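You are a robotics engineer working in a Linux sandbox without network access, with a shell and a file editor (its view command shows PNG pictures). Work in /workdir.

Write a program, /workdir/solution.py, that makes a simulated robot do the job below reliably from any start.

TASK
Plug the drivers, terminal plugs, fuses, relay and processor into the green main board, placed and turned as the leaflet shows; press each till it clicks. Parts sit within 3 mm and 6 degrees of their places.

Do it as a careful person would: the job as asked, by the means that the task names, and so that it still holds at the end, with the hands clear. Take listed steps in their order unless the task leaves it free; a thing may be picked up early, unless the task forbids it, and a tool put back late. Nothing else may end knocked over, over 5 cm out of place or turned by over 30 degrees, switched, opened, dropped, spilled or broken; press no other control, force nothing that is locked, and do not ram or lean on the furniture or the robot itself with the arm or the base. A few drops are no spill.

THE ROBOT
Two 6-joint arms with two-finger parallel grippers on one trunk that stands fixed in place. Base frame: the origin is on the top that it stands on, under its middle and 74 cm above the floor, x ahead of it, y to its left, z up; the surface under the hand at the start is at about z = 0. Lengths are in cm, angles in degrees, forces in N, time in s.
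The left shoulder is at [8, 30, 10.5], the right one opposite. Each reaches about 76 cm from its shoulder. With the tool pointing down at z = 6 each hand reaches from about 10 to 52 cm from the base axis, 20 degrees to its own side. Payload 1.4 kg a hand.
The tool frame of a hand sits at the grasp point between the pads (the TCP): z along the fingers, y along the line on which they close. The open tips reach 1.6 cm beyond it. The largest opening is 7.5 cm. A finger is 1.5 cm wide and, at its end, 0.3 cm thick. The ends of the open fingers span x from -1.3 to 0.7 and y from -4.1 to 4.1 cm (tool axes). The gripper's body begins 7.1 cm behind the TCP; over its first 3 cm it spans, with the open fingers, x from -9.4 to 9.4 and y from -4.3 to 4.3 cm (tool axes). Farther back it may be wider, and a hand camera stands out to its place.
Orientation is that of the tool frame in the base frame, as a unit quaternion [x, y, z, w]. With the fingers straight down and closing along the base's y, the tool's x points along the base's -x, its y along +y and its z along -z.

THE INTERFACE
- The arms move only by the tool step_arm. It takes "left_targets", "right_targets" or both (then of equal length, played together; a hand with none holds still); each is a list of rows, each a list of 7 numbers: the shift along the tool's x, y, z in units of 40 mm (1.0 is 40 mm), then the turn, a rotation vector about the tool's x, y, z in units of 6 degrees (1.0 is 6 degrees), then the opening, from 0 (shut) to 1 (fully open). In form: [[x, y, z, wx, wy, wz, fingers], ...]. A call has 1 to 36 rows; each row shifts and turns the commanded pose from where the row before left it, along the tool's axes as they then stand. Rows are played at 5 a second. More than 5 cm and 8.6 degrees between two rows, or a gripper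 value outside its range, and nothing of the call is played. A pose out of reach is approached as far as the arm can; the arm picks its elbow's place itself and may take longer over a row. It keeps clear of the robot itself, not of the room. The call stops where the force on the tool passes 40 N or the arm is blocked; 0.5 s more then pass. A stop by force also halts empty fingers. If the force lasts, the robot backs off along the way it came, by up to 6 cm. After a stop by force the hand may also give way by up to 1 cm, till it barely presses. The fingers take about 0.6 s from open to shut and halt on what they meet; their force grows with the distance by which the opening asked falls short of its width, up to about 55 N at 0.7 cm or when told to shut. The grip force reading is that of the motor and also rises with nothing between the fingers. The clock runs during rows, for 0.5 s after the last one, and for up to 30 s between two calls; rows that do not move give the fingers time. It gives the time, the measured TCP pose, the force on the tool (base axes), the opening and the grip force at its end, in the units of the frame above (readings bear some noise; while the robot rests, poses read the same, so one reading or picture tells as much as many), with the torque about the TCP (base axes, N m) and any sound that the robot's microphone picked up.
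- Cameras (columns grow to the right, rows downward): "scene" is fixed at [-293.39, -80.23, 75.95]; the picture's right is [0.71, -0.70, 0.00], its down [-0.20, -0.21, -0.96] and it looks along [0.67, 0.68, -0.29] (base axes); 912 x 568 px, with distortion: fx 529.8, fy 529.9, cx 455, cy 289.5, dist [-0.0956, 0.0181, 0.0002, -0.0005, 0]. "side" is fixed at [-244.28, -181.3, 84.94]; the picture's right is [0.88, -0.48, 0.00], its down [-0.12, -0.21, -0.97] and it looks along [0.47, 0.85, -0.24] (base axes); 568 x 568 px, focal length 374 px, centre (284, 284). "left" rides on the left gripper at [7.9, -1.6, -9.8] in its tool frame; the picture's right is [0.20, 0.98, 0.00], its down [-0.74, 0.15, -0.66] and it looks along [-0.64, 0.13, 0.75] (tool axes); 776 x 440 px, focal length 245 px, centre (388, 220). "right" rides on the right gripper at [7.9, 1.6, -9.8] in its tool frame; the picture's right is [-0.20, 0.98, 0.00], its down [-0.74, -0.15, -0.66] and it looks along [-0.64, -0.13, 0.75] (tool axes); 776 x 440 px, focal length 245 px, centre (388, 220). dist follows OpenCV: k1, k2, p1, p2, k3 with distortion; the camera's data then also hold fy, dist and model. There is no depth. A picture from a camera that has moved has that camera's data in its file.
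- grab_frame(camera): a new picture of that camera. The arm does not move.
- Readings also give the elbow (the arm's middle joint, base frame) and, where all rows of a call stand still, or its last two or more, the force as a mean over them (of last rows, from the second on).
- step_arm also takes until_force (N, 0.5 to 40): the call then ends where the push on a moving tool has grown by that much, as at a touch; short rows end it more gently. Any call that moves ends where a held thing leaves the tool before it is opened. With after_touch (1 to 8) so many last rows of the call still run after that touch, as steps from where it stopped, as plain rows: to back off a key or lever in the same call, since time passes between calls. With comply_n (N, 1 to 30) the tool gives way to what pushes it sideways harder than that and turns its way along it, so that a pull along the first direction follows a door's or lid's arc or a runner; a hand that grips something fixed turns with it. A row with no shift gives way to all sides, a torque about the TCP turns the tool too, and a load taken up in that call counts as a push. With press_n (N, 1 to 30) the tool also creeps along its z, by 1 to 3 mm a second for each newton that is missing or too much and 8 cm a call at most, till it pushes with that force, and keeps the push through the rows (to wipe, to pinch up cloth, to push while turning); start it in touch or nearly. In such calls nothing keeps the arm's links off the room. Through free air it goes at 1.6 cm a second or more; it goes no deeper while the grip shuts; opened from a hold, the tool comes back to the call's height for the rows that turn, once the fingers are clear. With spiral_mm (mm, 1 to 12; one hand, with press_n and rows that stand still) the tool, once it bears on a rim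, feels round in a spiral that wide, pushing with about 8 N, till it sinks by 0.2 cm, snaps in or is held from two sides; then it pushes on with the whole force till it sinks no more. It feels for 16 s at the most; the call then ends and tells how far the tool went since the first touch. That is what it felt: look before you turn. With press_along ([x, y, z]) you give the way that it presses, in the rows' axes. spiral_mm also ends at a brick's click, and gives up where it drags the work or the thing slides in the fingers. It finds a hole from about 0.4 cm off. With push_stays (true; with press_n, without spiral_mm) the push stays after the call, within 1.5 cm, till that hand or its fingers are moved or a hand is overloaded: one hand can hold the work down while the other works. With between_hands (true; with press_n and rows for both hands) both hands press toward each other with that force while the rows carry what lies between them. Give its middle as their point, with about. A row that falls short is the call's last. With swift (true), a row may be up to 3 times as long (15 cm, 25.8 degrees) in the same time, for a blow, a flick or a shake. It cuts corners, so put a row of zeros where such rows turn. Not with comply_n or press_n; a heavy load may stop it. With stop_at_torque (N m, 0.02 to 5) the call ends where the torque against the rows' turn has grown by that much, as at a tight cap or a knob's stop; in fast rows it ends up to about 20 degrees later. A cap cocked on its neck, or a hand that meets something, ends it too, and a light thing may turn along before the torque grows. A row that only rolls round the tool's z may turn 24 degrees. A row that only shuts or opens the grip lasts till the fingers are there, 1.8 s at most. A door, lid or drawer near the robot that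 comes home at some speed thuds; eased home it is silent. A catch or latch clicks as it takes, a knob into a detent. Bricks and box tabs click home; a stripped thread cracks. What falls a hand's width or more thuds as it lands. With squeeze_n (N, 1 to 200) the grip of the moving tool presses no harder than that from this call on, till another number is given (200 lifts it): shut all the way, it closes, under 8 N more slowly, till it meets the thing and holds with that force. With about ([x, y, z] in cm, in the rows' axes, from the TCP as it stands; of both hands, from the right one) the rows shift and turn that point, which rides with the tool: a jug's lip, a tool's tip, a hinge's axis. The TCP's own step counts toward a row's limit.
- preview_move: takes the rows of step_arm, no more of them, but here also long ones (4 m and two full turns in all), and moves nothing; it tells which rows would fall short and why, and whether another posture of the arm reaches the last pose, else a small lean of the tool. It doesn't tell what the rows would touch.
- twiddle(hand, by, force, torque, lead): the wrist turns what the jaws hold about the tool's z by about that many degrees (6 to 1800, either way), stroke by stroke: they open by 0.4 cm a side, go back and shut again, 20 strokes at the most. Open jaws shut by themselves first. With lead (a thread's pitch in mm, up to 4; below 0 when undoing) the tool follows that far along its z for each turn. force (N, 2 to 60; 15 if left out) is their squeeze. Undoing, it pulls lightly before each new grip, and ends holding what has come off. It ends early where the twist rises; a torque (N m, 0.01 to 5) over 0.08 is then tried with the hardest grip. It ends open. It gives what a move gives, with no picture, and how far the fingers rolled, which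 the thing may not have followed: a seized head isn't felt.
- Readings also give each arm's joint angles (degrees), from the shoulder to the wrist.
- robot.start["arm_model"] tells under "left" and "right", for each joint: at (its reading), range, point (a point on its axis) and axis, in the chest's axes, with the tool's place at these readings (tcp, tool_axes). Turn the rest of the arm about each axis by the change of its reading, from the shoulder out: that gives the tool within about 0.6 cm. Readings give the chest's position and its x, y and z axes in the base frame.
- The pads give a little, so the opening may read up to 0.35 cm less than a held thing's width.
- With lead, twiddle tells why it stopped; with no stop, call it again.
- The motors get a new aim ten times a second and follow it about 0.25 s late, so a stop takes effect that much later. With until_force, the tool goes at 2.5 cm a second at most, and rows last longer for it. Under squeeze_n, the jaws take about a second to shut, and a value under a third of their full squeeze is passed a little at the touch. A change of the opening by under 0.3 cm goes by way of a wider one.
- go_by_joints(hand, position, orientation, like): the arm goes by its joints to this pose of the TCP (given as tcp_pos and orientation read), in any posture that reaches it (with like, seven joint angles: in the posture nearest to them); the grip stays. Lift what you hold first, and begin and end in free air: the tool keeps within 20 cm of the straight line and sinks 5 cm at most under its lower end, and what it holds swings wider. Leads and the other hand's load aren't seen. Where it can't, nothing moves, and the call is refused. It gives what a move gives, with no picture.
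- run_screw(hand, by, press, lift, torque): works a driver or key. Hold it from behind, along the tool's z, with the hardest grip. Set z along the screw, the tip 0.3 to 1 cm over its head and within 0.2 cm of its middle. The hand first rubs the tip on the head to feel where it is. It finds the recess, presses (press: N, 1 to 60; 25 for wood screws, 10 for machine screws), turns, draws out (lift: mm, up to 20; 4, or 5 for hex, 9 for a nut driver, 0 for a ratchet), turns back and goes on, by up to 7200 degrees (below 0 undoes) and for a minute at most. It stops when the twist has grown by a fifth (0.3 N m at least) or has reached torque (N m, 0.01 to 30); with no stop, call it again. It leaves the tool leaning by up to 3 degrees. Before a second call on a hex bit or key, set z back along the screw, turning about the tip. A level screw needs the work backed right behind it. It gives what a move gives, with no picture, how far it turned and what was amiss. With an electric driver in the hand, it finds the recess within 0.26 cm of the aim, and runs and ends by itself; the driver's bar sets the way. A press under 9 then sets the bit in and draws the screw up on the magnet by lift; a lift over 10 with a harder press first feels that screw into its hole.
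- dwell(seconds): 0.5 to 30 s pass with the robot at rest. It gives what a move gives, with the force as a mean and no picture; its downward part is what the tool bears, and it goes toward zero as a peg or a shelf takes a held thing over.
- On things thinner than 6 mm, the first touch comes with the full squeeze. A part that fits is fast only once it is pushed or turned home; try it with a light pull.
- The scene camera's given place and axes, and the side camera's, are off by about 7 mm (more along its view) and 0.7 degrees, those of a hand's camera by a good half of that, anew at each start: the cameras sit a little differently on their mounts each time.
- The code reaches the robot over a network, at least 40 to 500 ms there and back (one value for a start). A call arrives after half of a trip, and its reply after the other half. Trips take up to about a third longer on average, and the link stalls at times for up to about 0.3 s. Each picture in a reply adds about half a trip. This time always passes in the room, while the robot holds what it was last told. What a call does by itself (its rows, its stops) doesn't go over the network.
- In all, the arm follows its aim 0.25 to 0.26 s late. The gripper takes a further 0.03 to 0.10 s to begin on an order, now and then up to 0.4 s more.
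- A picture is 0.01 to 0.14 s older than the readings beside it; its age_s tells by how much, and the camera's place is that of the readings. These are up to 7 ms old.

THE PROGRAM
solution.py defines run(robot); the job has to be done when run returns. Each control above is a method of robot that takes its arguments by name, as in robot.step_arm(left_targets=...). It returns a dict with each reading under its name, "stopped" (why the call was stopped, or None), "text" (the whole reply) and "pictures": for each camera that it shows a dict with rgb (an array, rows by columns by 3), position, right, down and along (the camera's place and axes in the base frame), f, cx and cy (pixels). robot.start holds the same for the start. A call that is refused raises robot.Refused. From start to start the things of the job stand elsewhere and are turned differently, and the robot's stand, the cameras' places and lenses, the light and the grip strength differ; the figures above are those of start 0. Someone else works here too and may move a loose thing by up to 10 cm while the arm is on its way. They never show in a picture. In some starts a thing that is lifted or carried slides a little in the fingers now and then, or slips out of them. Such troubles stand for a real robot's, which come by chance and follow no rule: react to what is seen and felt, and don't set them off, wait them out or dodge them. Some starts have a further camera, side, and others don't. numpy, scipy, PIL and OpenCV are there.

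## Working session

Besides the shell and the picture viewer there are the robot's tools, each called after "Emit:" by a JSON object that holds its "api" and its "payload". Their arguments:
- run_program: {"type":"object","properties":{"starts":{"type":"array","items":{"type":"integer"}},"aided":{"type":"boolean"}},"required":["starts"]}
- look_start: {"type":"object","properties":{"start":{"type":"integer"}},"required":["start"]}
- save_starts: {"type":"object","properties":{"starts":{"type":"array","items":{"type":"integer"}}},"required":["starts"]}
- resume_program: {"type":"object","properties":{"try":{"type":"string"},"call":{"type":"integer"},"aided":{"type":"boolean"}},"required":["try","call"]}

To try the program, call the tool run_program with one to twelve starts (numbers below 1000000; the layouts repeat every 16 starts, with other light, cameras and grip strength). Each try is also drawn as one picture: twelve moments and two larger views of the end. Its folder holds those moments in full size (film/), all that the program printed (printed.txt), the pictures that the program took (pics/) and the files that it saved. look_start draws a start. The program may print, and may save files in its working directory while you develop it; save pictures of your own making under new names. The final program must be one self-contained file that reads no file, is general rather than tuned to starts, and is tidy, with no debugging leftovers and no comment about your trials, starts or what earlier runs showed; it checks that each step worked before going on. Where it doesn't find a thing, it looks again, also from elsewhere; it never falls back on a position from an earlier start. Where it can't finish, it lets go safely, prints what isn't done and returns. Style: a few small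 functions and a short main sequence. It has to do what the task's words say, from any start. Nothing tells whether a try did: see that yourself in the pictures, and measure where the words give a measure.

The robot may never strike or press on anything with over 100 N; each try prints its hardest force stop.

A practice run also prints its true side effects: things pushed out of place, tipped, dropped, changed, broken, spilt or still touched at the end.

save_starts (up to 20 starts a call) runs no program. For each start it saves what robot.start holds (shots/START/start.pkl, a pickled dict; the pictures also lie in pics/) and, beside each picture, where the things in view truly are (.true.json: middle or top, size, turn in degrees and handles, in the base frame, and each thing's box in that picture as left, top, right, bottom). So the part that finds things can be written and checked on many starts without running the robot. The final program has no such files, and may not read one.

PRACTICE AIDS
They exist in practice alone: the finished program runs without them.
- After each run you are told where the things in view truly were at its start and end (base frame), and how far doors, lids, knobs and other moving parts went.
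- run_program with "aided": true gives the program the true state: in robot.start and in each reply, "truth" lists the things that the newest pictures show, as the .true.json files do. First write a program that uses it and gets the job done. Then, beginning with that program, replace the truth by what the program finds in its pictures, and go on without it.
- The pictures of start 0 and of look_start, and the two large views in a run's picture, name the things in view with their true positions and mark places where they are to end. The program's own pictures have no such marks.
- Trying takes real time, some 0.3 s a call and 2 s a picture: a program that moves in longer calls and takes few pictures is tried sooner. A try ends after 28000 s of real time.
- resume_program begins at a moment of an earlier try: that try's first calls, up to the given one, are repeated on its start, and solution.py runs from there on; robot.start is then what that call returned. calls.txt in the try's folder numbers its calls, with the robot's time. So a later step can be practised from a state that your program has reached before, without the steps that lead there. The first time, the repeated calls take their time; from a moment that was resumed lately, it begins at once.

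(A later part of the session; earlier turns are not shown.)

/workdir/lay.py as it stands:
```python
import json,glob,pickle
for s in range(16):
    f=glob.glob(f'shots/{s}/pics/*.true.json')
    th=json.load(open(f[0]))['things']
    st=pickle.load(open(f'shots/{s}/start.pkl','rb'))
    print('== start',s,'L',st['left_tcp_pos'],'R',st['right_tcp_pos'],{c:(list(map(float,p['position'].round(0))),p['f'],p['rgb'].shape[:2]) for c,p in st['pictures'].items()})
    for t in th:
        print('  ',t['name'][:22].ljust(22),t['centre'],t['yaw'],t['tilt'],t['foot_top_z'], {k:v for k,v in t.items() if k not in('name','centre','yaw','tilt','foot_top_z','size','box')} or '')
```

```bash
cd /workdir && cat src/s5_plan.py src/s6_scene.py src/dev.py lib.py exp/survey.py t8.py t9.py fake.py
```

```text
# ---------------------------------------------------------------- getting about

class Relief:
    """The height of whatever stands on the table."""
    CELL, CORNER, SHAPE = .2, np.array([-30, -110]), (1100, 650)

    def __init__(self, things):
        heights = np.zeros(self.SHAPE, np.float32)
        blocks = [block for thing in things for block in thing.corners]
        for block in sorted(blocks, key=lambda block: block[:, 2].max()):
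            outline = np.int32(np.rint((block[:, :2] - self.CORNER) / self.CELL))
            cv2.fillConvexPoly(heights, cv2.convexHull(outline), block[:, 2].max())
        self.fine, self.medium, self.coarse = (grow(heights, radius) for radius in (1, 4, 11))

    def room(self, points, heights):
        return points[..., 2] - sample(heights, (points[..., :2] - self.CORNER) / self.CELL)

    def headroom(self, arm, q):
        """How far the hand is above the height at which it may travel, over parts not yet seen too."""
        points = np.concatenate(arm.outline(q, arm.opening), -2)
        return np.minimum(self.room(points, self.coarse) - 1.5, points[..., 2] - 5.5).min(-1)


def raised(arm, q, height, outward=0.):
    """The postures that put the tool above these, leaning outward no more than its reach demands."""
    turn = spin('z', -arm.side * q[:, 0])
    pose = turn @ shift(outward, 0, height) @ inverse(turn) @ arm.tool(q)
    pivot = shift(*pose[:, :3, 3].T) @ turn
    options = pivot @ spin('y', -np.arange(0, 90, 2.)[:, None]) @ inverse(pivot) @ pose
    best = np.minimum(arm.leeway(options), 0).argmax(0)
    return np.clip(arm.posture(options[best, np.arange(len(q))]), JOINT_LOW, JOINT_HIGH)


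def travel(arm, relief, goal, extra=0.):
    """Goes up, across and down to a posture."""
    line = np.linspace(arm.solve(arm.aim), goal, 21)
    route, detour = line, np.zeros((2, len(line)))
    for _ in range(3):
        detour -= np.minimum([relief.headroom(arm, route) - extra, arm.elbow_room(route)], 0)
        route = raised(arm, line, maximum_filter(detour[0], 3), detour[1])
    if arm.adrift:
        arm.follow(route[:1])
        arm.anchor()
    arm.follow(route[:1], route[1:], [goal])


@cache
def lookouts(arm):
    """Many postures, with the first joint at zero, in which the camera looks down at the table."""
    q = CHANCE.uniform(JOINT_LOW + 4, JOINT_HIGH - 4, (250000, 6)) * [0, 1, 1, 1, 1, 1]
    q = q[(np.abs(q[:, 1:4].sum(1) - 165) < 55) & (np.abs(q[:, 4] - 90) < 50)]
    tool = arm.links(q)[5]
    return q[(tool[:, 2, 3] > 7) & (tool[:, 2, 3] < 28) & (tool[:, 0, 3] > 22)]


def effort(arm, q):
    """About how many seconds the way to these postures takes."""
    now, then = arm.links(arm.solve(arm.aim))[5], arm.links(q)[5]
    return np.maximum(distance(now, then) / 20, np.linalg.norm(q - arm.solve(arm.aim), axis=-1) / 45)


def first_clear(arm, relief, q, cost, radius=90.):
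    """The cheapest of these postures that keeps clear of things and within the radius of the arm's foot."""
    for batch in np.array_split(q[np.argsort(cost)], len(q) // 200 + 1):
        extent = np.linalg.norm(arm.outline(batch, arm.opening)[1][..., :2] - arm.foot[:2], axis=-1).max(-1)
        clear = (relief.headroom(arm, batch) > 0) & (arm.elbow_room(batch) > 1) & (extent < radius)
        if clear.any():
            return batch[clear.argmax()]
    raise Setback('there is no place to look from')


def vantage(arm, relief, points, away, earlier, radius):
    """A posture that shows the points from about that far above, and otherwise than the earlier shots did."""
    middle = points.mean(0)
    q = np.tile(lookouts(arm), (3, 1))
    q[:, 0] = -arm.side * heading(middle - arm.foot) + CHANCE.normal(0, 20, len(q))
    camera = arm.tool(q) @ arm.mount()
    ray = camera[:, :3, 3] - middle
    useful = (np.abs(q[:, 0]) < 115) & (np.linalg.norm(ray, axis=1) < away + 15)
    q, camera, ray = q[useful], camera[useful], ray[useful]
    shown = sample(open_view(arm.mount(), arm.opening, 14), project(carry(inverse(camera), points))).mean(1)
    cost = np.abs(np.linalg.norm(ray, axis=1) - away) / 2 + 25 * np.maximum(.78 - unit(ray)[:, 2], 0) - 25 * shown + effort(arm, q)
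    for shot in earlier:
        alike = 16 * np.maximum(unit(ray) @ unit(shot.camera[:3, 3] - middle) - .55, 0)
        cost += alike / len(earlier) + 8 * np.exp(-np.linalg.norm((q - shot.joints) * [1, 1, 1, 1, 1, .5], axis=1) / 50)
    return first_clear(arm, relief, q, cost, radius)


def overview(arm, relief, earlier, radius):
    """A posture that shows much of what the earlier shots left out of the arm's range."""
    points = np.stack(combinations(np.arange(-6, 82, 4.), np.arange(-20, 76, 4.) * arm.side, [1]), -1)
    points = points[np.linalg.norm(points - arm.foot, axis=1) < 74]
    view = open_view(arm.mount(), arm.opening, 14)
    seen = sum((np.minimum(sharpness(shot.camera, view, points), 1) for shot in earlier), np.zeros(len(points)))
    q = CHANCE.permutation(lookouts(arm))[:3000]
    q[:, 0] = CHANCE.uniform(-60, 90, len(q))
    gain = np.minimum(sharpness(arm.tool(q) @ arm.mount(), view, points), 1) @ np.exp(-2 * seen)
    return first_clear(arm, relief, q, -gain / (effort(arm, q) + 8), radius)


# ---------------------------------------------------------------- choosing grips

IMPOSSIBLE, DETOUR, FINGERTIP = 100, 14, 1.6
SIDES = np.array([*spin('z', np.arange(0, 360, 90)), *spin('x', np.array([90, -90]))])


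def hindrance(arm, relief, poses, opening):
    """What speaks against each of these tool poses: little room, or joints near their stops."""
    leeway = arm.leeway(poses)
    cost = .3 * np.maximum(10 - leeway, 0) + 3 * IMPOSSIBLE * (leeway < 0) + 3 * IMPOSSIBLE * (poses[:, 2, 2] > -.4)
    able = cost < IMPOSSIBLE
    q = arm.posture(poses[able])
    tips, hand = arm.outline(q, (opening + 0 * cost)[able])
    room = np.min([relief.room(tips, relief.fine).min(1), relief.room(hand, relief.medium).min(1) - .2, arm.elbow_room(q)], 0)
    cost[able] += (np.where(room < 0, IMPOSSIBLE - 30 * room, 0) + 4 * np.clip(-relief.room(tips, relief.medium).min(1), 0, 1)
                   + 2 * np.clip(1.2 - relief.room(hand, relief.coarse).min(1), 0, 2))
    return cost


def pinch(kind, choices):
    """For rows of side, pitch, lean, twist, depth, offset and slack: the tool's pose in the part's frame,
    the opening to come with, the width gripped, and what speaks against such a grip."""
    side, pitch, lean, twist, depth, offset, slack = choices.T
    frames, middle, model = SIDES[np.int32(side)], body_middle(kind), MODELS[kind]
    half = np.r_[model[0, 3:5], middle[2] - TONGUE]
    turns, axes = frames @ spin('y', pitch) @ DOWN @ spin('x', lean) @ spin('z', twist), np.abs(frames[:, :3, 1])
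    poses = shift(*(middle - axes * [0, 0, TONGUE / 2]).T) @ turns @ shift(offset, 0, depth - FINGERTIP)
    width = axes @ (2 * half + [0, 0, TONGUE])
    pads = carry(poses, width[:, None, None] * [(0, -.5, 0), (0, .5, 0)] + [0, 0, FINGERTIP - .3])
    overlap = (half - np.abs(pads - middle) + 9 * axes[:, None]).min((1, 2))
    opening = 2 * (np.abs(carry(inverse(poses), corners(model[:10]).reshape(-1, 3))[..., 1]).max(1) + slack)
    cost = ((lean ** 2 + twist ** 2) / 60 + 3 * np.abs(offset) + 2 * np.abs(.7 - depth) + 5 * np.abs(1.1 - slack)
            + 25 * np.maximum(.35 - overlap, 0) + 3 * axes[:, 2] + IMPOSSIBLE * ((overlap < 0) | (slack < .35)))
    return poses, np.minimum(opening, FULL_OPENING), width, cost


def seating_cost(arm, relief, seat, grips, width, margin):
    """What speaks against plugging a part in with each of these grips; a steep view of it is best."""
    low = carry(grips, finger_points(3)[:, :2].reshape(-1, 3))[..., 2].min(1)
    able = (low > TONGUE + margin) & (np.abs(grips[:, :2, 1]).max(1) > .995) & (grips[:, 2, 2] < -.45)
    cost = np.full(len(grips), 3. * IMPOSSIBLE)
    view = unit((grips[able] @ arm.mount())[:, :3, 3])[:, 2]
    cost[able] = hindrance(arm, relief, seat @ grips[able], (width + 0 * cost)[able] + 1) + 5 * (1 - view) + 4 * (1 + grips[able, 2, 2])
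    return cost


def square_choices():
    return np.stack(combinations(range(6), np.arange(-180, 180, 5), [0], [0], np.arange(-.3, .8, .15), [0], [.6, 1.1]), 1)


def plan_grip(arm, relief, cleared, part, seat):
    """The best grip on a part: its cost, the tool's pose, the opening and the width. Cleared is the relief
    without the part. If no square grip is possible, skewed ones are bred from the least bad."""
    choices = square_choices()
    for spread in (1, .7, .5, .3, .2, .1, 0):
        grips, opening, width, cost = pinch(part.kind, choices)
        poses = part.pose @ grips
        cost += np.maximum(hindrance(arm, relief, poses, opening), hindrance(arm, cleared, poses, width))
        from_top = np.degrees(np.arccos(np.clip(-grips[:, 2, 2], -1, 1)))
        cost += np.minimum(seating_cost(arm, cleared, seat, grips, width, .4), DETOUR + from_top / 30 + 15 * (from_top > 141))
        best = np.argsort(cost)
        if not spread or (spread == 1 and cost[best[0]] < IMPOSSIBLE):
            break
        choices = np.repeat(choices[best[:int(20 + 400 * spread ** 3)]], 12 // spread ** .5 * 2, 0)
        choices[1:] += CHANCE.normal(0, spread, choices[1:].shape) * [0, 10, 18, 18, .4, .4, .3]
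    log('grip', cost[best[0]], choices[best[0]], 'tilt', np.degrees(np.arccos(-poses[best[0], 2, 2])), arm.posture(poses[best[0]]).round())
    return cost[best[0]], poses[best[0]], opening[best[0]], width[best[0]]


# ---------------------------------------------------------------- keeping track of the table

def calibrate(arm, sights):
    """Sets the arm's errors so that all sights (a shot, the board's pose before its camera) put the board in
    one level place. Gives that place and the misfit of each sight."""
    q, seen = np.array([shot.joints for shot, _ in sights]), np.array([pose for _, pose in sights])
    middles = [shift(*BOARD_POINTS[sample(shot.open, project(carry(pose, BOARD_POINTS))) > 0].mean(0)) for shot, pose in sights]
    first = levelled(sights[-1][0].camera @ seen[-1])

    def misfits(values):
        arm.errors = USUAL_ERRORS + values[3:] * ERROR_SPREAD
        board = first @ shift(*values[:2]) @ spin('z', values[2])
        gaps = [gap(board @ middle, pose @ middle) for pose, middle in zip(arm.tool(q) @ arm.mount() @ seen, middles)]
        return board, np.array(gaps) / np.repeat([.06, .18], 3)

    best = least_squares(lambda values: np.r_[misfits(values)[1].ravel(), values], np.zeros(27), loss='soft_l1', f_scale=2)
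    board, gaps = misfits(best.x)
    return board, np.abs(gaps).max(1)


def first_glimpse(arm):
    """Where this hand's picture at the start suggests the board to be, and how strongly."""
    return locate([Shot(arm, arm.robot.start['pictures'][arm.name])], BOARD_MARKS)


def find_board(shot, board, others=()):
    """The board as this picture shows it, where it was or anywhere else; None if it does not."""
    for anywhere in (False, True):
        pose = locate([shot], BOARD_MARKS)[0] if anywhere else board.pose
        found = fit([shot], replace(board, pose=pose), (6, 5, 4, 3, 2, 2, 1.5, 1, 1, .6, .6), others, fine=1)
        if found.share > .35:
            return found
    return None


def find_trays(shots):
    trays, pose = [], None
    for _ in range(2):
        pose, score = locate(shots, TRAY_MARKS, shun=pose)
        if score > .2:
            views = sharpest(shots, carry(pose, [point for _, point, _ in TRAY_MARKS]), 3)
            trays.append(max((fit(views, Thing(kind, pose @ spin('z', turn)), (4, 3, 2, 1, 1), fine=1, stiffness=(0, 0, 1e9, 1e9, 1e9, 0))
                              for kind in ('tray A', 'tray B') for turn in (0, 180)), key=lambda tray: tray.cover))
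    return trays


class Bench:
    """The working arm, and what is known of the things before it."""

    def __init__(self, arm, idle):
        self.arm, self.white, self.board = arm, None, Thing('main board', first_glimpse(arm)[0])
        self.body = [Thing('trunk', np.eye(4)), Thing('idle arm', levelled(idle.links(idle.joints())[0]))]
        self.leaflets, self.trays, self.loose, self.empty = [], [], [], list(SOCKETS)

    def things(self, without=None):
        return [thing for thing in (*self.body, self.board, *self.trays, *self.loose) if thing and thing is not without]

    def relief(self, without=None):
        return Relief(self.leaflets + self.things(without))

    def snap(self):
        return Shot(self.arm, self.arm.robot.grab_frame(camera=self.arm.name)['pictures'][self.arm.name], self.white)

    def look_around(self, earlier, count):
        """Adds pictures of the whole table; till the leaflet is found the arm keeps near its foot."""
        shots, relief = list(earlier), self.relief()
        for _ in range(count):
            travel(self.arm, relief, overview(self.arm, relief, shots, 58 if self.leaflets else 42), 1)
            shots.append(self.snap())
        return shots

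    def look_at(self, points, away, earlier=()):
        relief, radius = self.relief(), np.linalg.norm((points.mean(0) - self.arm.foot)[:2]) + 5
        travel(self.arm, relief, vantage(self.arm, relief, points, away, earlier, max(radius, 52) if self.leaflets else 45), .5)
        return self.snap()

    def sight_board(self, earlier=()):
        """Looks for the board till a picture shows it well; gives that picture."""
        shots = list(earlier)
        for attempt in range(9):
            shots = self.look_around(shots, 1) if attempt % 3 == 2 else [*shots, self.look_at(carry(self.board.pose, BOARD_POINTS), 22, shots)]
            board = find_board(shots[-1], self.board)
            self.board.pose = board.pose if board else locate(shots[-1:], BOARD_MARKS)[0]
            if board:
                return shots[-1]
        raise Setback('the main board is not in sight')

    def calibrate(self):
        """Looks at the board in many postures till the sights agree; gives their pictures."""
        sights = []
        for _ in range(30):
            shot = self.sight_board([shot for shot, _ in sights])
            sights.append((shot, inverse(shot.camera) @ self.board.pose))
            self.board.pose, misfits = calibrate(self.arm, sights)
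            log('calibrate', misfits, shot.joints.round())
            while misfits.max() > 6 and len(sights) > 1:
                sights = [sight for sight, misfit in zip(sights[1:], misfits[1:]) if misfit < misfits.max()] or sights[-1:]
                self.board.pose, misfits = calibrate(self.arm, sights)
            if len(sights) == 10:
                return [shot for shot, _ in sights]
        raise Setback('the sights of the main board do not agree')

    def survey(self):
        """Calibrates the arm on the main board, then finds everything else."""
        shots = self.calibrate()
        self.white = table_grey(shots)
        for shot in shots:
            shot.white = self.white
            shot.place()
        shots = self.look_around(shots, 2)
        self.find_leaflet(shots)
        self.resurvey(shots, 5)

    def find_leaflet(self, shots):
        pose, score = locate(shots, LEAFLET_MARKS, 2)
        log('leaflet', score, gap(np.eye(4), pose))
        if score > .18:
            self.leaflets = [Thing('leaflet', pose)]

    def resurvey(self, earlier=(), count=10):
        shots = self.look_around(earlier, count)
        self.find_leaflet(shots)
        self.trays = find_trays(shots)
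        self.take_stock(shots, self.arm.foot, 82)

    def take_stock(self, shots, centre, radius):
        """Finds afresh the loose parts that these pictures show within a circle."""
        def inside(points):
            return (np.linalg.norm((points - centre)[..., :2], axis=-1) < radius) & (
                sum(sample(1 - grow(1 - shot.open, 10), shot.pixels(points)) for shot in shots) > 0)

        self.loose = [part for part in self.loose if not inside(part.middle[None])[0]]
        tall = Relief(self.body + self.leaflets)
        for kind, wanted in Counter(kind for kind, _, _ in self.empty).items():
            untried, chart, found = inside(CHART + [0, 0, 1.4]) & (tall.room(CHART, tall.fine) > -1.2) & (CHART[..., 0] > -8), None, 0
            for _ in range(wanted + 4):
                chart = hints(shots, self.things(), kind) if chart is None else chart
                if found == wanted or (chart * untried).max() < .04:
                    break
                point = CHART.reshape(-1, 3)[(chart * untried).argmax()] + [0, 0, 1.4]
                part = recognise(sharpest(shots, around(point, 1.5), 3), self.things(), kind, point)
                log('stock', kind, (chart * untried).max(), point, self.is_new(part), describe(self, part))
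                if self.is_new(part):
                    self.loose.append(part)
                    chart, found = None, found + 1
                else:
                    untried &= np.linalg.norm((CHART - point)[..., :2], axis=-1) > 2.5
            surplus = [part for part in self.loose if part.kind == kind][:-wanted]
            self.loose = [part for part in self.loose if part not in surplus]

    def is_new(self, part):
        """Whether a match is good, could lie there, and is not a part already known."""
        share, cover = dict(processor=(.5, 0), relay=(.55, .08)).get(part.kind, (.3, .08))
        return (part.share > share and part.cover > cover and -2 < part.corners[..., 2].min() < 5.5
                and all(np.linalg.norm(part.middle - other.middle) > 1 for other in self.loose))

import pickle, time, traceback, builtins
np.set_printoptions(precision=2,suppress=True,linewidth=200)
TRUTH={};REC=[];LOG=[]
def log(*a):
    LOG.append(f'[{len(REC)}] '+' '.join(str(np.round(x,2)) if isinstance(x,(float,np.floating)) else str(x) for x in a))
    if ECHO: builtins.print(LOG[-1])
ECHO=False
NAMES={'driver':'motor driver','plug':'terminal plug','fuse':'plug-in fuse','relay':'power relay','processor':'processor module'}
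def describe(bench,part):
    s=f'{part.kind} at {part.middle} r {np.linalg.norm((part.middle-bench.arm.foot)[:2]):.0f} up {part.pose[2,:3]} yaw {heading(part.pose[:3,0]):.0f} sh {part.share:.2f} cv {part.cover:.2f}'
    T=[t for t in TRUTH.get('all',[]) if t['name']==NAMES[part.kind.split()[-1]]]
    if T and 'board' in TRUTH:
        b=TRUTH['board'];P=Thing(part.kind,shift(*b['centre'][:2])@spin('z',b['yaw'])@inverse(bench.board.pose)@part.pose);t=min(T[::-1],key=lambda t:np.linalg.norm(P.middle-t['centre']))
        per=180 if ' ' in part.kind else 360
        s+=f" | d {P.middle-t['centre']} tilt {np.degrees(np.arccos(P.pose[2,2])):.0f}/{t['tilt']} dyaw {(heading(P.pose[:3,0])-t['yaw']+per/2)%per-per/2:.0f}"
    return s
def note(tr):
    TRUTH['now']=tr;TRUTH['all']=(TRUTH.get('all',[])+tr)[-400:]
    for t in tr:
        if 'main' in t['name']: TRUTH['board']=t
class Recorder:
    def __init__(s,robot):
        s.robot=robot;s.start=robot.start;s.Refused=robot.Refused
    def __getattr__(s,name):
        def call(**kw):
            try: r=getattr(s.robot,name)(**kw)
            except s.Refused as e:
                REC.append((name,kw,{'refused':str(e)}));log('REFUSED',name,e);raise
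            c={k:v for k,v in r.items() if k!='pictures'}
            c['pictures']={k:{a:b for a,b in p.items() if a!='rgb'} for k,p in r['pictures'].items()}
            REC.append((name,kw,c))
            if r.get('truth'): note(r['truth'])
            extra=[l for l in r['text'].splitlines() if not l.startswith(('t:','left_','right_','chest','taken','left joints','right joints'))]
            if extra: log('SAYS',' | '.join(extra))
            return r
        return call
_run=run
def run(robot):
    t=time.time()
    try: _run(Recorder(robot))
    except Exception: log(traceback.format_exc());print(LOG[-1][-600:])
    finally:
        st={k:v for k,v in robot.start.items() if k!='pictures'};st['pictures']={k:{a:b for a,b in p.items() if a!='rgb'} for k,p in robot.start['pictures'].items()}
        pickle.dump((st,REC),open('rec.pkl','wb'));open('log.txt','w').write('\n'.join(LOG)+'\n')
        print('real %.0f s, cpu %.0f s'%(time.time()-t,time.process_time()))
import glob,pickle,time,sys,json,re,os
exec(compile(''.join(open(f).read() for f in sorted(glob.glob('/workdir/src/s[0-9]_*.py'))),'/workdir/solution.py','exec'))
_d=open('/workdir/src/dev.py').read();TRUTH={};exec(_d[_d.index('NAMES='):_d.index('class Recorder')])
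np.set_printoptions(precision=2,suppress=True,linewidth=200)
from types import SimpleNamespace as NS
def log(*a): print(*[np.round(x,2) if isinstance(x,(float,np.floating)) else x for x in a])
def mkarm(name,s=0): return Arm(NS(start=pickle.load(open(f'/workdir/shots/{s}/start.pkl','rb'))),name)
def sub(p,a,b):
    s=open(p).read();assert s.count(a)==1,(p,a,s.count(a));open(p,'w').write(s.replace(a,b))
def load(run):
    """arm, shots (with .truth, .call, .tag)"""
    d=glob.glob(f'/workdir/runs/{run}')[0];st,R=pickle.load(open(d+'/rec.pkl','rb'))
    G=[(i+1,r) for i,(n,k,r) in enumerate(R) if n=='grab_frame'];h=list(G[-1][1]['pictures'])[0]
    arm=Arm(NS(start=st),h);F=[f for f in sorted(glob.glob(d+'/pics/*.png'),key=lambda f:int(f.split('/')[-1].split('_')[0])) if '/000_' not in f];S=[]
    tags=dict(pickle.load(open(d+'/tags.pkl','rb'))[1]) if os.path.exists(d+'/tags.pkl') else {}
    if os.path.exists(d+'/errors.npy'): arm.errors=np.load(d+'/errors.npy')
    for (i,r),f in zip(G,F):
        arm.reply=next((c for n,k,c in R[i-1::-1] if h+'_grip_width' in c),st)
        s=Shot(arm,dict(r['pictures'][h],rgb=cv2.imread(f)[...,::-1].copy()),(150,150,150));s.truth=r.get('truth');s.call=i;s.tag=tags.get(i);s.file=f;S.append(s)
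    w=table_grey(S[:5])
    for s in S: s.white=w
    return arm,S
RUNS=['008_start1']+[f'010_start{s}' for s in(0,4,6,7,12,13)]
def wire(shot,things,col=(255,255,0),k=1,im=None):
    im=cv2.resize(shot.rgb,None,fx=k,fy=k,interpolation=cv2.INTER_CUBIC) if im is None else im
    f=render(things,shot.camera,FRAME,k)[1];e=(f!=np.roll(f,1,0))|(f!=np.roll(f,1,1));im[e]=col;return im
def montage(ims,cols,name='a',size=None):
    if size: ims=[cv2.resize(i,size,interpolation=cv2.INTER_AREA) for i in ims]
    ims=list(ims)+[ims[0]*0]*(-len(ims)%cols)
    cv2.imwrite(f'/workdir/pics/{name}.png',np.vstack([np.hstack(ims[i:i+cols]) for i in range(0,len(ims),cols)])[...,::-1])


def run(robot):
    arms = [Arm(robot, name) for name in ('left', 'right')]
    sc=[locate([Shot(arm, robot.start['pictures'][arm.name])], BOARD_MARKS)[1] for arm in arms];log('arms',sc)
    arm,idle=arms if sc[0]>sc[1] else arms[::-1]
    idle.follow(raised(idle,idle.joints()[None],0,min(0,21-np.linalg.norm((idle.aim[:3,3]-idle.foot)[:2]))))
    bench=Bench(arm,idle);bench.survey()
    print(arm.name,len(bench.loose),arm.reply['t'])
    pickle.dump((arm.name,arm.errors,[(t.kind,t.pose) for t in bench.body+bench.leaflets+bench.things()]),open('scene.pkl','wb'));np.save('errors.npy',arm.errors);np.save('board.npy',bench.board.pose)
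from lib import *
import lib
def one(run):
    arm,S=load(run);S=S[:18] if run<'011' else S[-16:];t=time.time();TRUTH.clear();L=[]
    lib.log=lambda *a:L.append(' '.join(str(np.round(x,2)) if isinstance(x,(float,np.floating)) else str(x) for x in a))
    for s in S: note(s.truth)
    b=Bench(arm,mkarm('left' if arm.name=='right' else 'right'));b.board=Thing('main board',np.load(f'runs/{run}/board.npy'));b.find_leaflet(S);b.trays=find_trays(S);b.take_stock(S,arm.foot,82)
    pickle.dump((arm.name,arm.errors,[(t.kind,t.pose) for t in b.leaflets+b.things()]),open(f'runs/{run}/scene.pkl','wb'))
    return '\n'.join(L)+f'\n== {run} {len(b.loose)} {time.time()-t:.0f}'
if __name__=='__main__':
    from multiprocessing import Pool
    print('\n'.join(Pool(2).map(one,sys.argv[1:],1)))
from lib import *
import lib
def scene(f):
    name,err,T=pickle.load(open(f,'rb'));arm=mkarm(name);arm.errors=err;T=[Thing(*t) for t in T if t[0]!='idle arm'];parts=[t for t in T if t.kind in {k for k,_,_ in SOCKETS}];base=Relief([t for t in T if t not in parts])
    for p in parts:
        m=p.middle
        if p.pose[2,2]<-.9: p.pose=p.pose@spin('x',180)
        if p.pose[2,2]>.93: p.pose=levelled(p.pose)
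        p.pose=shift(*(m-p.middle))@p.pose;lo=p.corners[...,2].min();p.pose=shift(z=(min(1,-base.room(m[None]*[1,1,0],base.fine)[0]) if lo<1.4 else lo)-lo)@p.pose
    return arm,T,parts,next(t for t in T if t.kind=='main board')
def one(f):
    arm,T,parts,B=scene(f);L=[];lib.log=lambda *a:L.append(' '.join(str(np.round(x,1)) if isinstance(x,(float,np.floating,np.ndarray)) else str(x) for x in a));out=[];t=time.time();n=0
    for k,x,y in SOCKETS:
        P=[p for p in parts if p.kind==k]
        if not P: continue
        p=min(P,key=lambda p:np.linalg.norm(p.middle-arm.foot));R=Relief(T);T.remove(p);parts.remove(p);seat=B.pose@shift(x,y,SEAT);c=plan_grip(arm,R,Relief(T),p,seat);T.append(Thing(k,seat));n+=c[0]>DETOUR
        if c[0]>22: out.append(f'{k} r {np.linalg.norm((p.middle-arm.foot)[:2]):.1f} upz {p.pose[2,2]:.1f} '+L[-1])
    return f'== {f} detours {n} {time.time()-t:.0f}s\n'+'\n'.join(out)
if __name__=='__main__':
    for k in('plug','red driver','yellow fuse','relay','processor'): print(k,rests(k).round(2).tolist())
    from multiprocessing import Pool
    print('\n'.join(Pool(2).map(one,sorted(glob.glob('runs/01[01]*/scene.pkl')),1)))
# kinematic stand-in for dry runs
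import pickle,json,glob,numpy as np,sys,time
exec(open('/workdir/solution.py').read())
class Fake:
    class Refused(Exception): pass
    def __init__(s,n):
        s.start=pickle.load(open(f'/workdir/shots/{n}/start.pkl','rb'))
        s.start['truth']=[t for f in glob.glob(f'/workdir/shots/{n}/pics/*.true.json') for t in json.load(open(f))['things']]
        s.r=dict(s.start);s.r['text']='';s.arms={h:Arm(s,h) for h in('left','right')};s.r['t']=0
    def step_arm(s,**kw):
        for h,a in s.arms.items():
            for row in kw.get(h+'_targets',[]):
                v=np.array(row[:6])*[4,4,4,6,6,6];assert np.linalg.norm(v[:3])<=5 and np.linalg.norm(v[3:])<=8.6,v
                a.aim=a.aim@from_vector(v);s.r['t']+=.2
                s.r[h+'_tcp_pos']=a.aim[:3,3];s.r[h+'_orientation']=Rotation.from_matrix(a.aim[:3,:3]).as_quat()
        s.r['t']+=.7
        return dict(s.r,stopped=None)
    def go_by_joints(s,**k): return dict(s.r,stopped=None)
    def grab_frame(s,camera):
        a=s.arms[camera];T=a.aim@a.given_mount
        print(round(s.r['t']),a.solve(a.aim).round(),T[:3,3].round())
        return dict(s.r,pictures={camera:dict(s.start['pictures'][camera],position=T[:3,3],right=T[:3,0],down=T[:3,1],along=T[:3,2])})
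import os;os.makedirs('/tmp/fk',exist_ok=True);os.chdir('/tmp/fk');run(Fake(int(sys.argv[1])))
```

```bash
cd /workdir && ls runs/011_start1 runs/011_start1/film runs/011_start1/pics | head -80; cat runs/011_start1/calls.txt | tail -5; python3 lay.py | head -60; cat show.py
```

```text
runs/011_start1:
board.npy
calls.txt
errors.npy
film
film.png
log.txt
pics
printed.txt
rec.pkl
scene.pkl
solution.py

runs/011_start1/film:
00_0s.png
01_9s.png
02_16s.png
03_31s.png
04_40s.png
05_47s.png
06_56s.png
07_64s.png
08_75s.png
09_95s.png
10_102s.png
11_103s.png

runs/011_start1/pics:
000_left.json
000_left.png
000_right.json
000_right.png
000_scene.json
000_scene.png
000_side.json
000_side.png
006_left.json
006_left.png
008_left.json
008_left.png
011_left.json
011_left.png
013_left.json
013_left.png
016_left.json
016_left.png
019_left.json
019_left.png
021_left.json
021_left.png
024_left.json
024_left.png
026_left.json
026_left.png
029_left.json
029_left.png
032_left.json
032_left.png
034_left.json
034_left.png
037_left.json
037_left.png
039_left.json
039_left.png
042_left.json
042_left.png
044_left.json
044_left.png
047_left.json
047_left.png
049_left.json
049_left.png
052_left.json
052_left.png
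055_left.json
055_left.png
39 88.8 s grab_frame
40 94.7 s step_arm
41 95.0 s grab_frame
42 102.3 s step_arm
43 102.6 s grab_frame
== start 0 L [39.46, 29.7, 11.39] R [30.71, -29.69, 12.11] {'scene': ([-293.0, -80.0, 76.0], 529.8, (568, 912)), 'right': ([23.0, -28.0, 22.0], 244.6, (440, 776)), 'left': ([32.0, 28.0, 21.0], 244.6, (440, 776)), 'side': ([-244.0, -181.0, 85.0], 374.1, (568, 568))}
   green main board       [39.7, 21.1, 1.4] 133.0 0 [0.0, 2.7] 
   motor driver           [43.5, 45.5, 1.2] -7.0 0 [0.0, 2.5] 
   motor driver           [54.9, 29.8, 1.2] -103.0 0 [0.0, 2.5] 
   motor driver           [45.9, 34.3, 1.2] -149.0 0 [0.0, 2.5] 
   motor driver           [75.9, 38.9, 1.2] -29.0 0 [0.0, 2.5] 
   motor driver           [73.5, 32.0, 1.2] 137.0 0 [0.0, 2.5] 
   motor driver           [71.1, 40.8, 1.1] 171.0 37 [-0.6, 2.8] 
   terminal plug          [16.5, -5.5, 1.3] 104.0 0 [0.0, 2.6] 
   terminal plug          [60.2, 14.3, 0.7] -49.0 90 [0.0, 1.4] 
   plug-in fuse           [55.5, 11.6, 0.4] 167.0 90 [0.0, 0.9] 
   plug-in fuse           [66.2, 35.2, 1.8] -55.0 105 [1.0, 2.6] 
   power relay            [15.8, 10.0, 2.6] 153.0 0 [1.0, 4.3] 
   processor module       [12.0, 14.4, 1.0] -156.0 0 [0.0, 2.1] 
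   drive unit parts board [59.2, 39.1, 1.0] -135.0 0 [0.0, 1.9] 
   drive unit parts board [23.1, 3.0, 1.0] -135.0 0 [0.0, 1.9] 
   drive unit leaflet     [62.1, -2.1, 13.3] -133.0 0 [0.0, 26.5] 
== start 1 L [18.77, 62.96, 10.81] R [38.76, -22.06, 11.76] {'scene': ([135.0, 77.0, 150.0], 552.0, (568, 912)), 'right': ([31.0, -20.0, 22.0], 244.6, (440, 776)), 'left': ([11.0, 61.0, 21.0], 244.6, (440, 776)), 'side': ([-301.0, 14.0, 51.0], 329.6, (568, 568))}
   green main board       [38.1, 23.1, 1.4] -138.0 0 [0.0, 2.7] 
   motor driver           [65.5, 46.3, 1.2] 133.0 0 [0.0, 2.5] 
   motor driver           [55.8, 44.3, 2.1] 74.0 37 [0.4, 3.8] 
   motor driver           [60.0, 54.7, 1.2] 166.0 0 [0.0, 2.5] 
   motor driver           [40.7, 45.5, 1.2] -129.0 0 [0.0, 2.5] 
   motor driver           [35.6, 40.1, 1.2] 134.0 0 [0.0, 2.5] 
   motor driver           [51.1, 53.2, 1.2] 14.0 0 [0.0, 2.5] 
   terminal plug          [10.5, 2.8, 1.3] 105.0 0 [0.0, 2.6] 
   terminal plug          [46.6, 8.0, 1.3] -44.0 0 [0.0, 2.6] 
   terminal plug          [37.3, -2.9, 1.3] -157.0 0 [0.0, 2.6] 
   terminal plug          [18.3, 21.8, 1.3] 97.0 0 [0.0, 2.6] 
   terminal plug          [32.6, -7.8, 1.3] 93.0 0 [0.0, 2.6] 
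   terminal plug          [11.2, 11.7, 1.3] -148.0 0 [0.0, 2.6] 
   plug-in fuse           [64.4, 25.7, 1.1] 177.0 73 [-0.2, 2.5] 
   plug-in fuse           [60.1, 24.7, 0.4] -31.0 90 [0.0, 0.9] 
   power relay            [40.1, 5.9, 1.6] -81.0 0 [0.0, 3.3] 
== start 2 L [39.77, 29.68, 12.24] R [30.56, -29.72, 12.45] {'scene': ([-274.0, 58.0, 138.0], 327.3, (568, 912)), 'right': ([23.0, -28.0, 22.0], 244.6, (440, 776)), 'left': ([32.0, 28.0, 22.0], 244.6, (440, 776)), 'side': ([-60.0, 275.0, 74.0], 292.2, (568, 568))}
   green main board       [41.0, 21.5, 1.4] -136.0 0 [0.0, 2.7] 
   motor driver           [50.9, 13.6, 1.2] 143.0 0 [0.0, 2.5] 
   motor driver           [64.5, 19.1, 1.2] 67.0 0 [0.0, 2.5] 
   motor driver           [73.9, 29.6, 1.2] 25.0 0 [0.0, 2.5] 
   motor driver           [51.9, 48.3, 2.2] 155.0 0 [1.0, 3.5] 
   motor driver           [39.2, 43.1, 1.2] 113.0 0 [0.0, 2.5] 
   terminal plug          [45.5, 0.4, 1.3] -145.0 0 [0.0, 2.6] 
   terminal plug          [49.1, 2.8, 1.3] -20.0 0 [0.0, 2.6] 
   terminal plug          [34.6, 39.7, 1.3] -110.0 0 [0.0, 2.6] 
   plug-in fuse           [70.9, 40.3, 0.4] -32.0 90 [0.0, 0.9] 
   plug-in fuse           [58.3, 19.1, 0.4] -20.0 90 [0.0, 0.9] 
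   processor module       [29.2, 33.9, 1.0] 100.0 0 [0.0, 2.1] 
   drive unit parts board [59.2, 38.2, 1.0] -134.0 0 [0.0, 1.9] 
   drive unit parts board [28.0, -2.0, 1.0] -134.0 0 [0.0, 1.9] 
   drive unit leaflet     [60.4, -4.1, 13.3] -136.0 0 [0.0, 26.5] 
== start 3 L [18.71, 62.92, 11.61] R [29.9, -24.32, 12.52] {'scene': ([-222.0, -67.0, 143.0], 434.3, (568, 912)), 'right': ([22.0, -23.0, 22.0], 244.6, (440, 776)), 'left': ([11.0, 61.0, 21.0], 244.6, (440, 776)), 'side': ([-243.0, -86.0, 83.0], 259.6, (568, 568))}
   green main board       [26.7, 34.0, 1.4] 134.0 0 [0.0, 2.7] 
   motor driver           [56.0, 59.0, 1.2] -49.0 0 [0.0, 2.5] 
   motor driver           [50.4, 30.5, 1.2] 45.0 0 [0.0, 2.5] 
   motor driver           [51.9, 61.9, 1.2] -129.0 0 [0.0, 2.5] 
   motor driver           [40.9, 39.1, 1.2] 21.0 0 [0.0, 2.5] 
   terminal plug          [25.4, -5.9, 1.3] 64.0 0 [0.0, 2.6] 
   terminal plug          [21.5, -4.2, 1.3] -126.0 0 [0.0, 2.6] 
   plug-in fuse           [58.5, 28.0, 0.4] 28.0 90 [0.0, 0.9] 
   power relay            [41.2, 12.2, 1.6] -52.0 0 [0.0, 3.3] 
#!/usr/bin/env python3
# show.py out scale cols [rot] file[:x0,y0,x1,y1] ...
import sys,cv2,numpy as np
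out,sc,cols=sys.argv[1],float(sys.argv[2]),int(sys.argv[3]);a=sys.argv[4:]
rot=a[0]=='rot'
if rot:a=a[1:]
ims=[]
for f in a:
    f,*c=f.split(':');im=cv2.imread(f)
    if c:
        x0,y0,x1,y1=map(int,c[0].split(','));im=im[y0:y1,x0:x1]
    if rot: im=im[::-1,::-1]
    im=cv2.resize(im,None,fx=sc,fy=sc,interpolation=cv2.INTER_CUBIC if sc>1 else cv2.INTER_AREA)
    cv2.putText(im,f.split('/')[-1][:-4],(3,12),0,.45,(255,255,0),1)
    ims.append(im)
H=max(i.shape[0] for i in ims);W=max(i.shape[1] for i in ims)
ims=[cv2.copyMakeBorder(i,0,H-i.shape[0],0,W-i.shape[1],0) for i in ims]
while len(ims)%cols: ims.append(ims[0]*0)
cv2.imwrite('/workdir/pics/'+out+'.png',np.vstack([np.hstack(ims[i:i+cols]) for i in range(0,len(ims),cols)]))Traceback (most recent call last):
  File "/workdir/lay.py", line 6, in <module>
    print('== start',s,'L',st['left_tcp_pos'],'R',st['right_tcp_pos'],{c:(list(map(float,p['position'].round(0))),p['f'],p['rgb'].shape[:2]) for c,p in st['pictures'].items()})
    ~~~~~^^^^^^^^^^^^^^^^^^^^^^^^^^^^^^^^^^^^^^^^^^^^^^^^^^^^^^^^^^^^^^^^^^^^^^^^^^^^^^^^^^^^^^^^^^^^^^^^^^^^^^^^^^^^^^^^^^^^^^^^^^^^^^^^^^^^^^^^^^^^^^^^^^^^^^^^^^^^^^^^^^^^^^^
BrokenPipeError: [Errno 32] Broken pipe
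```

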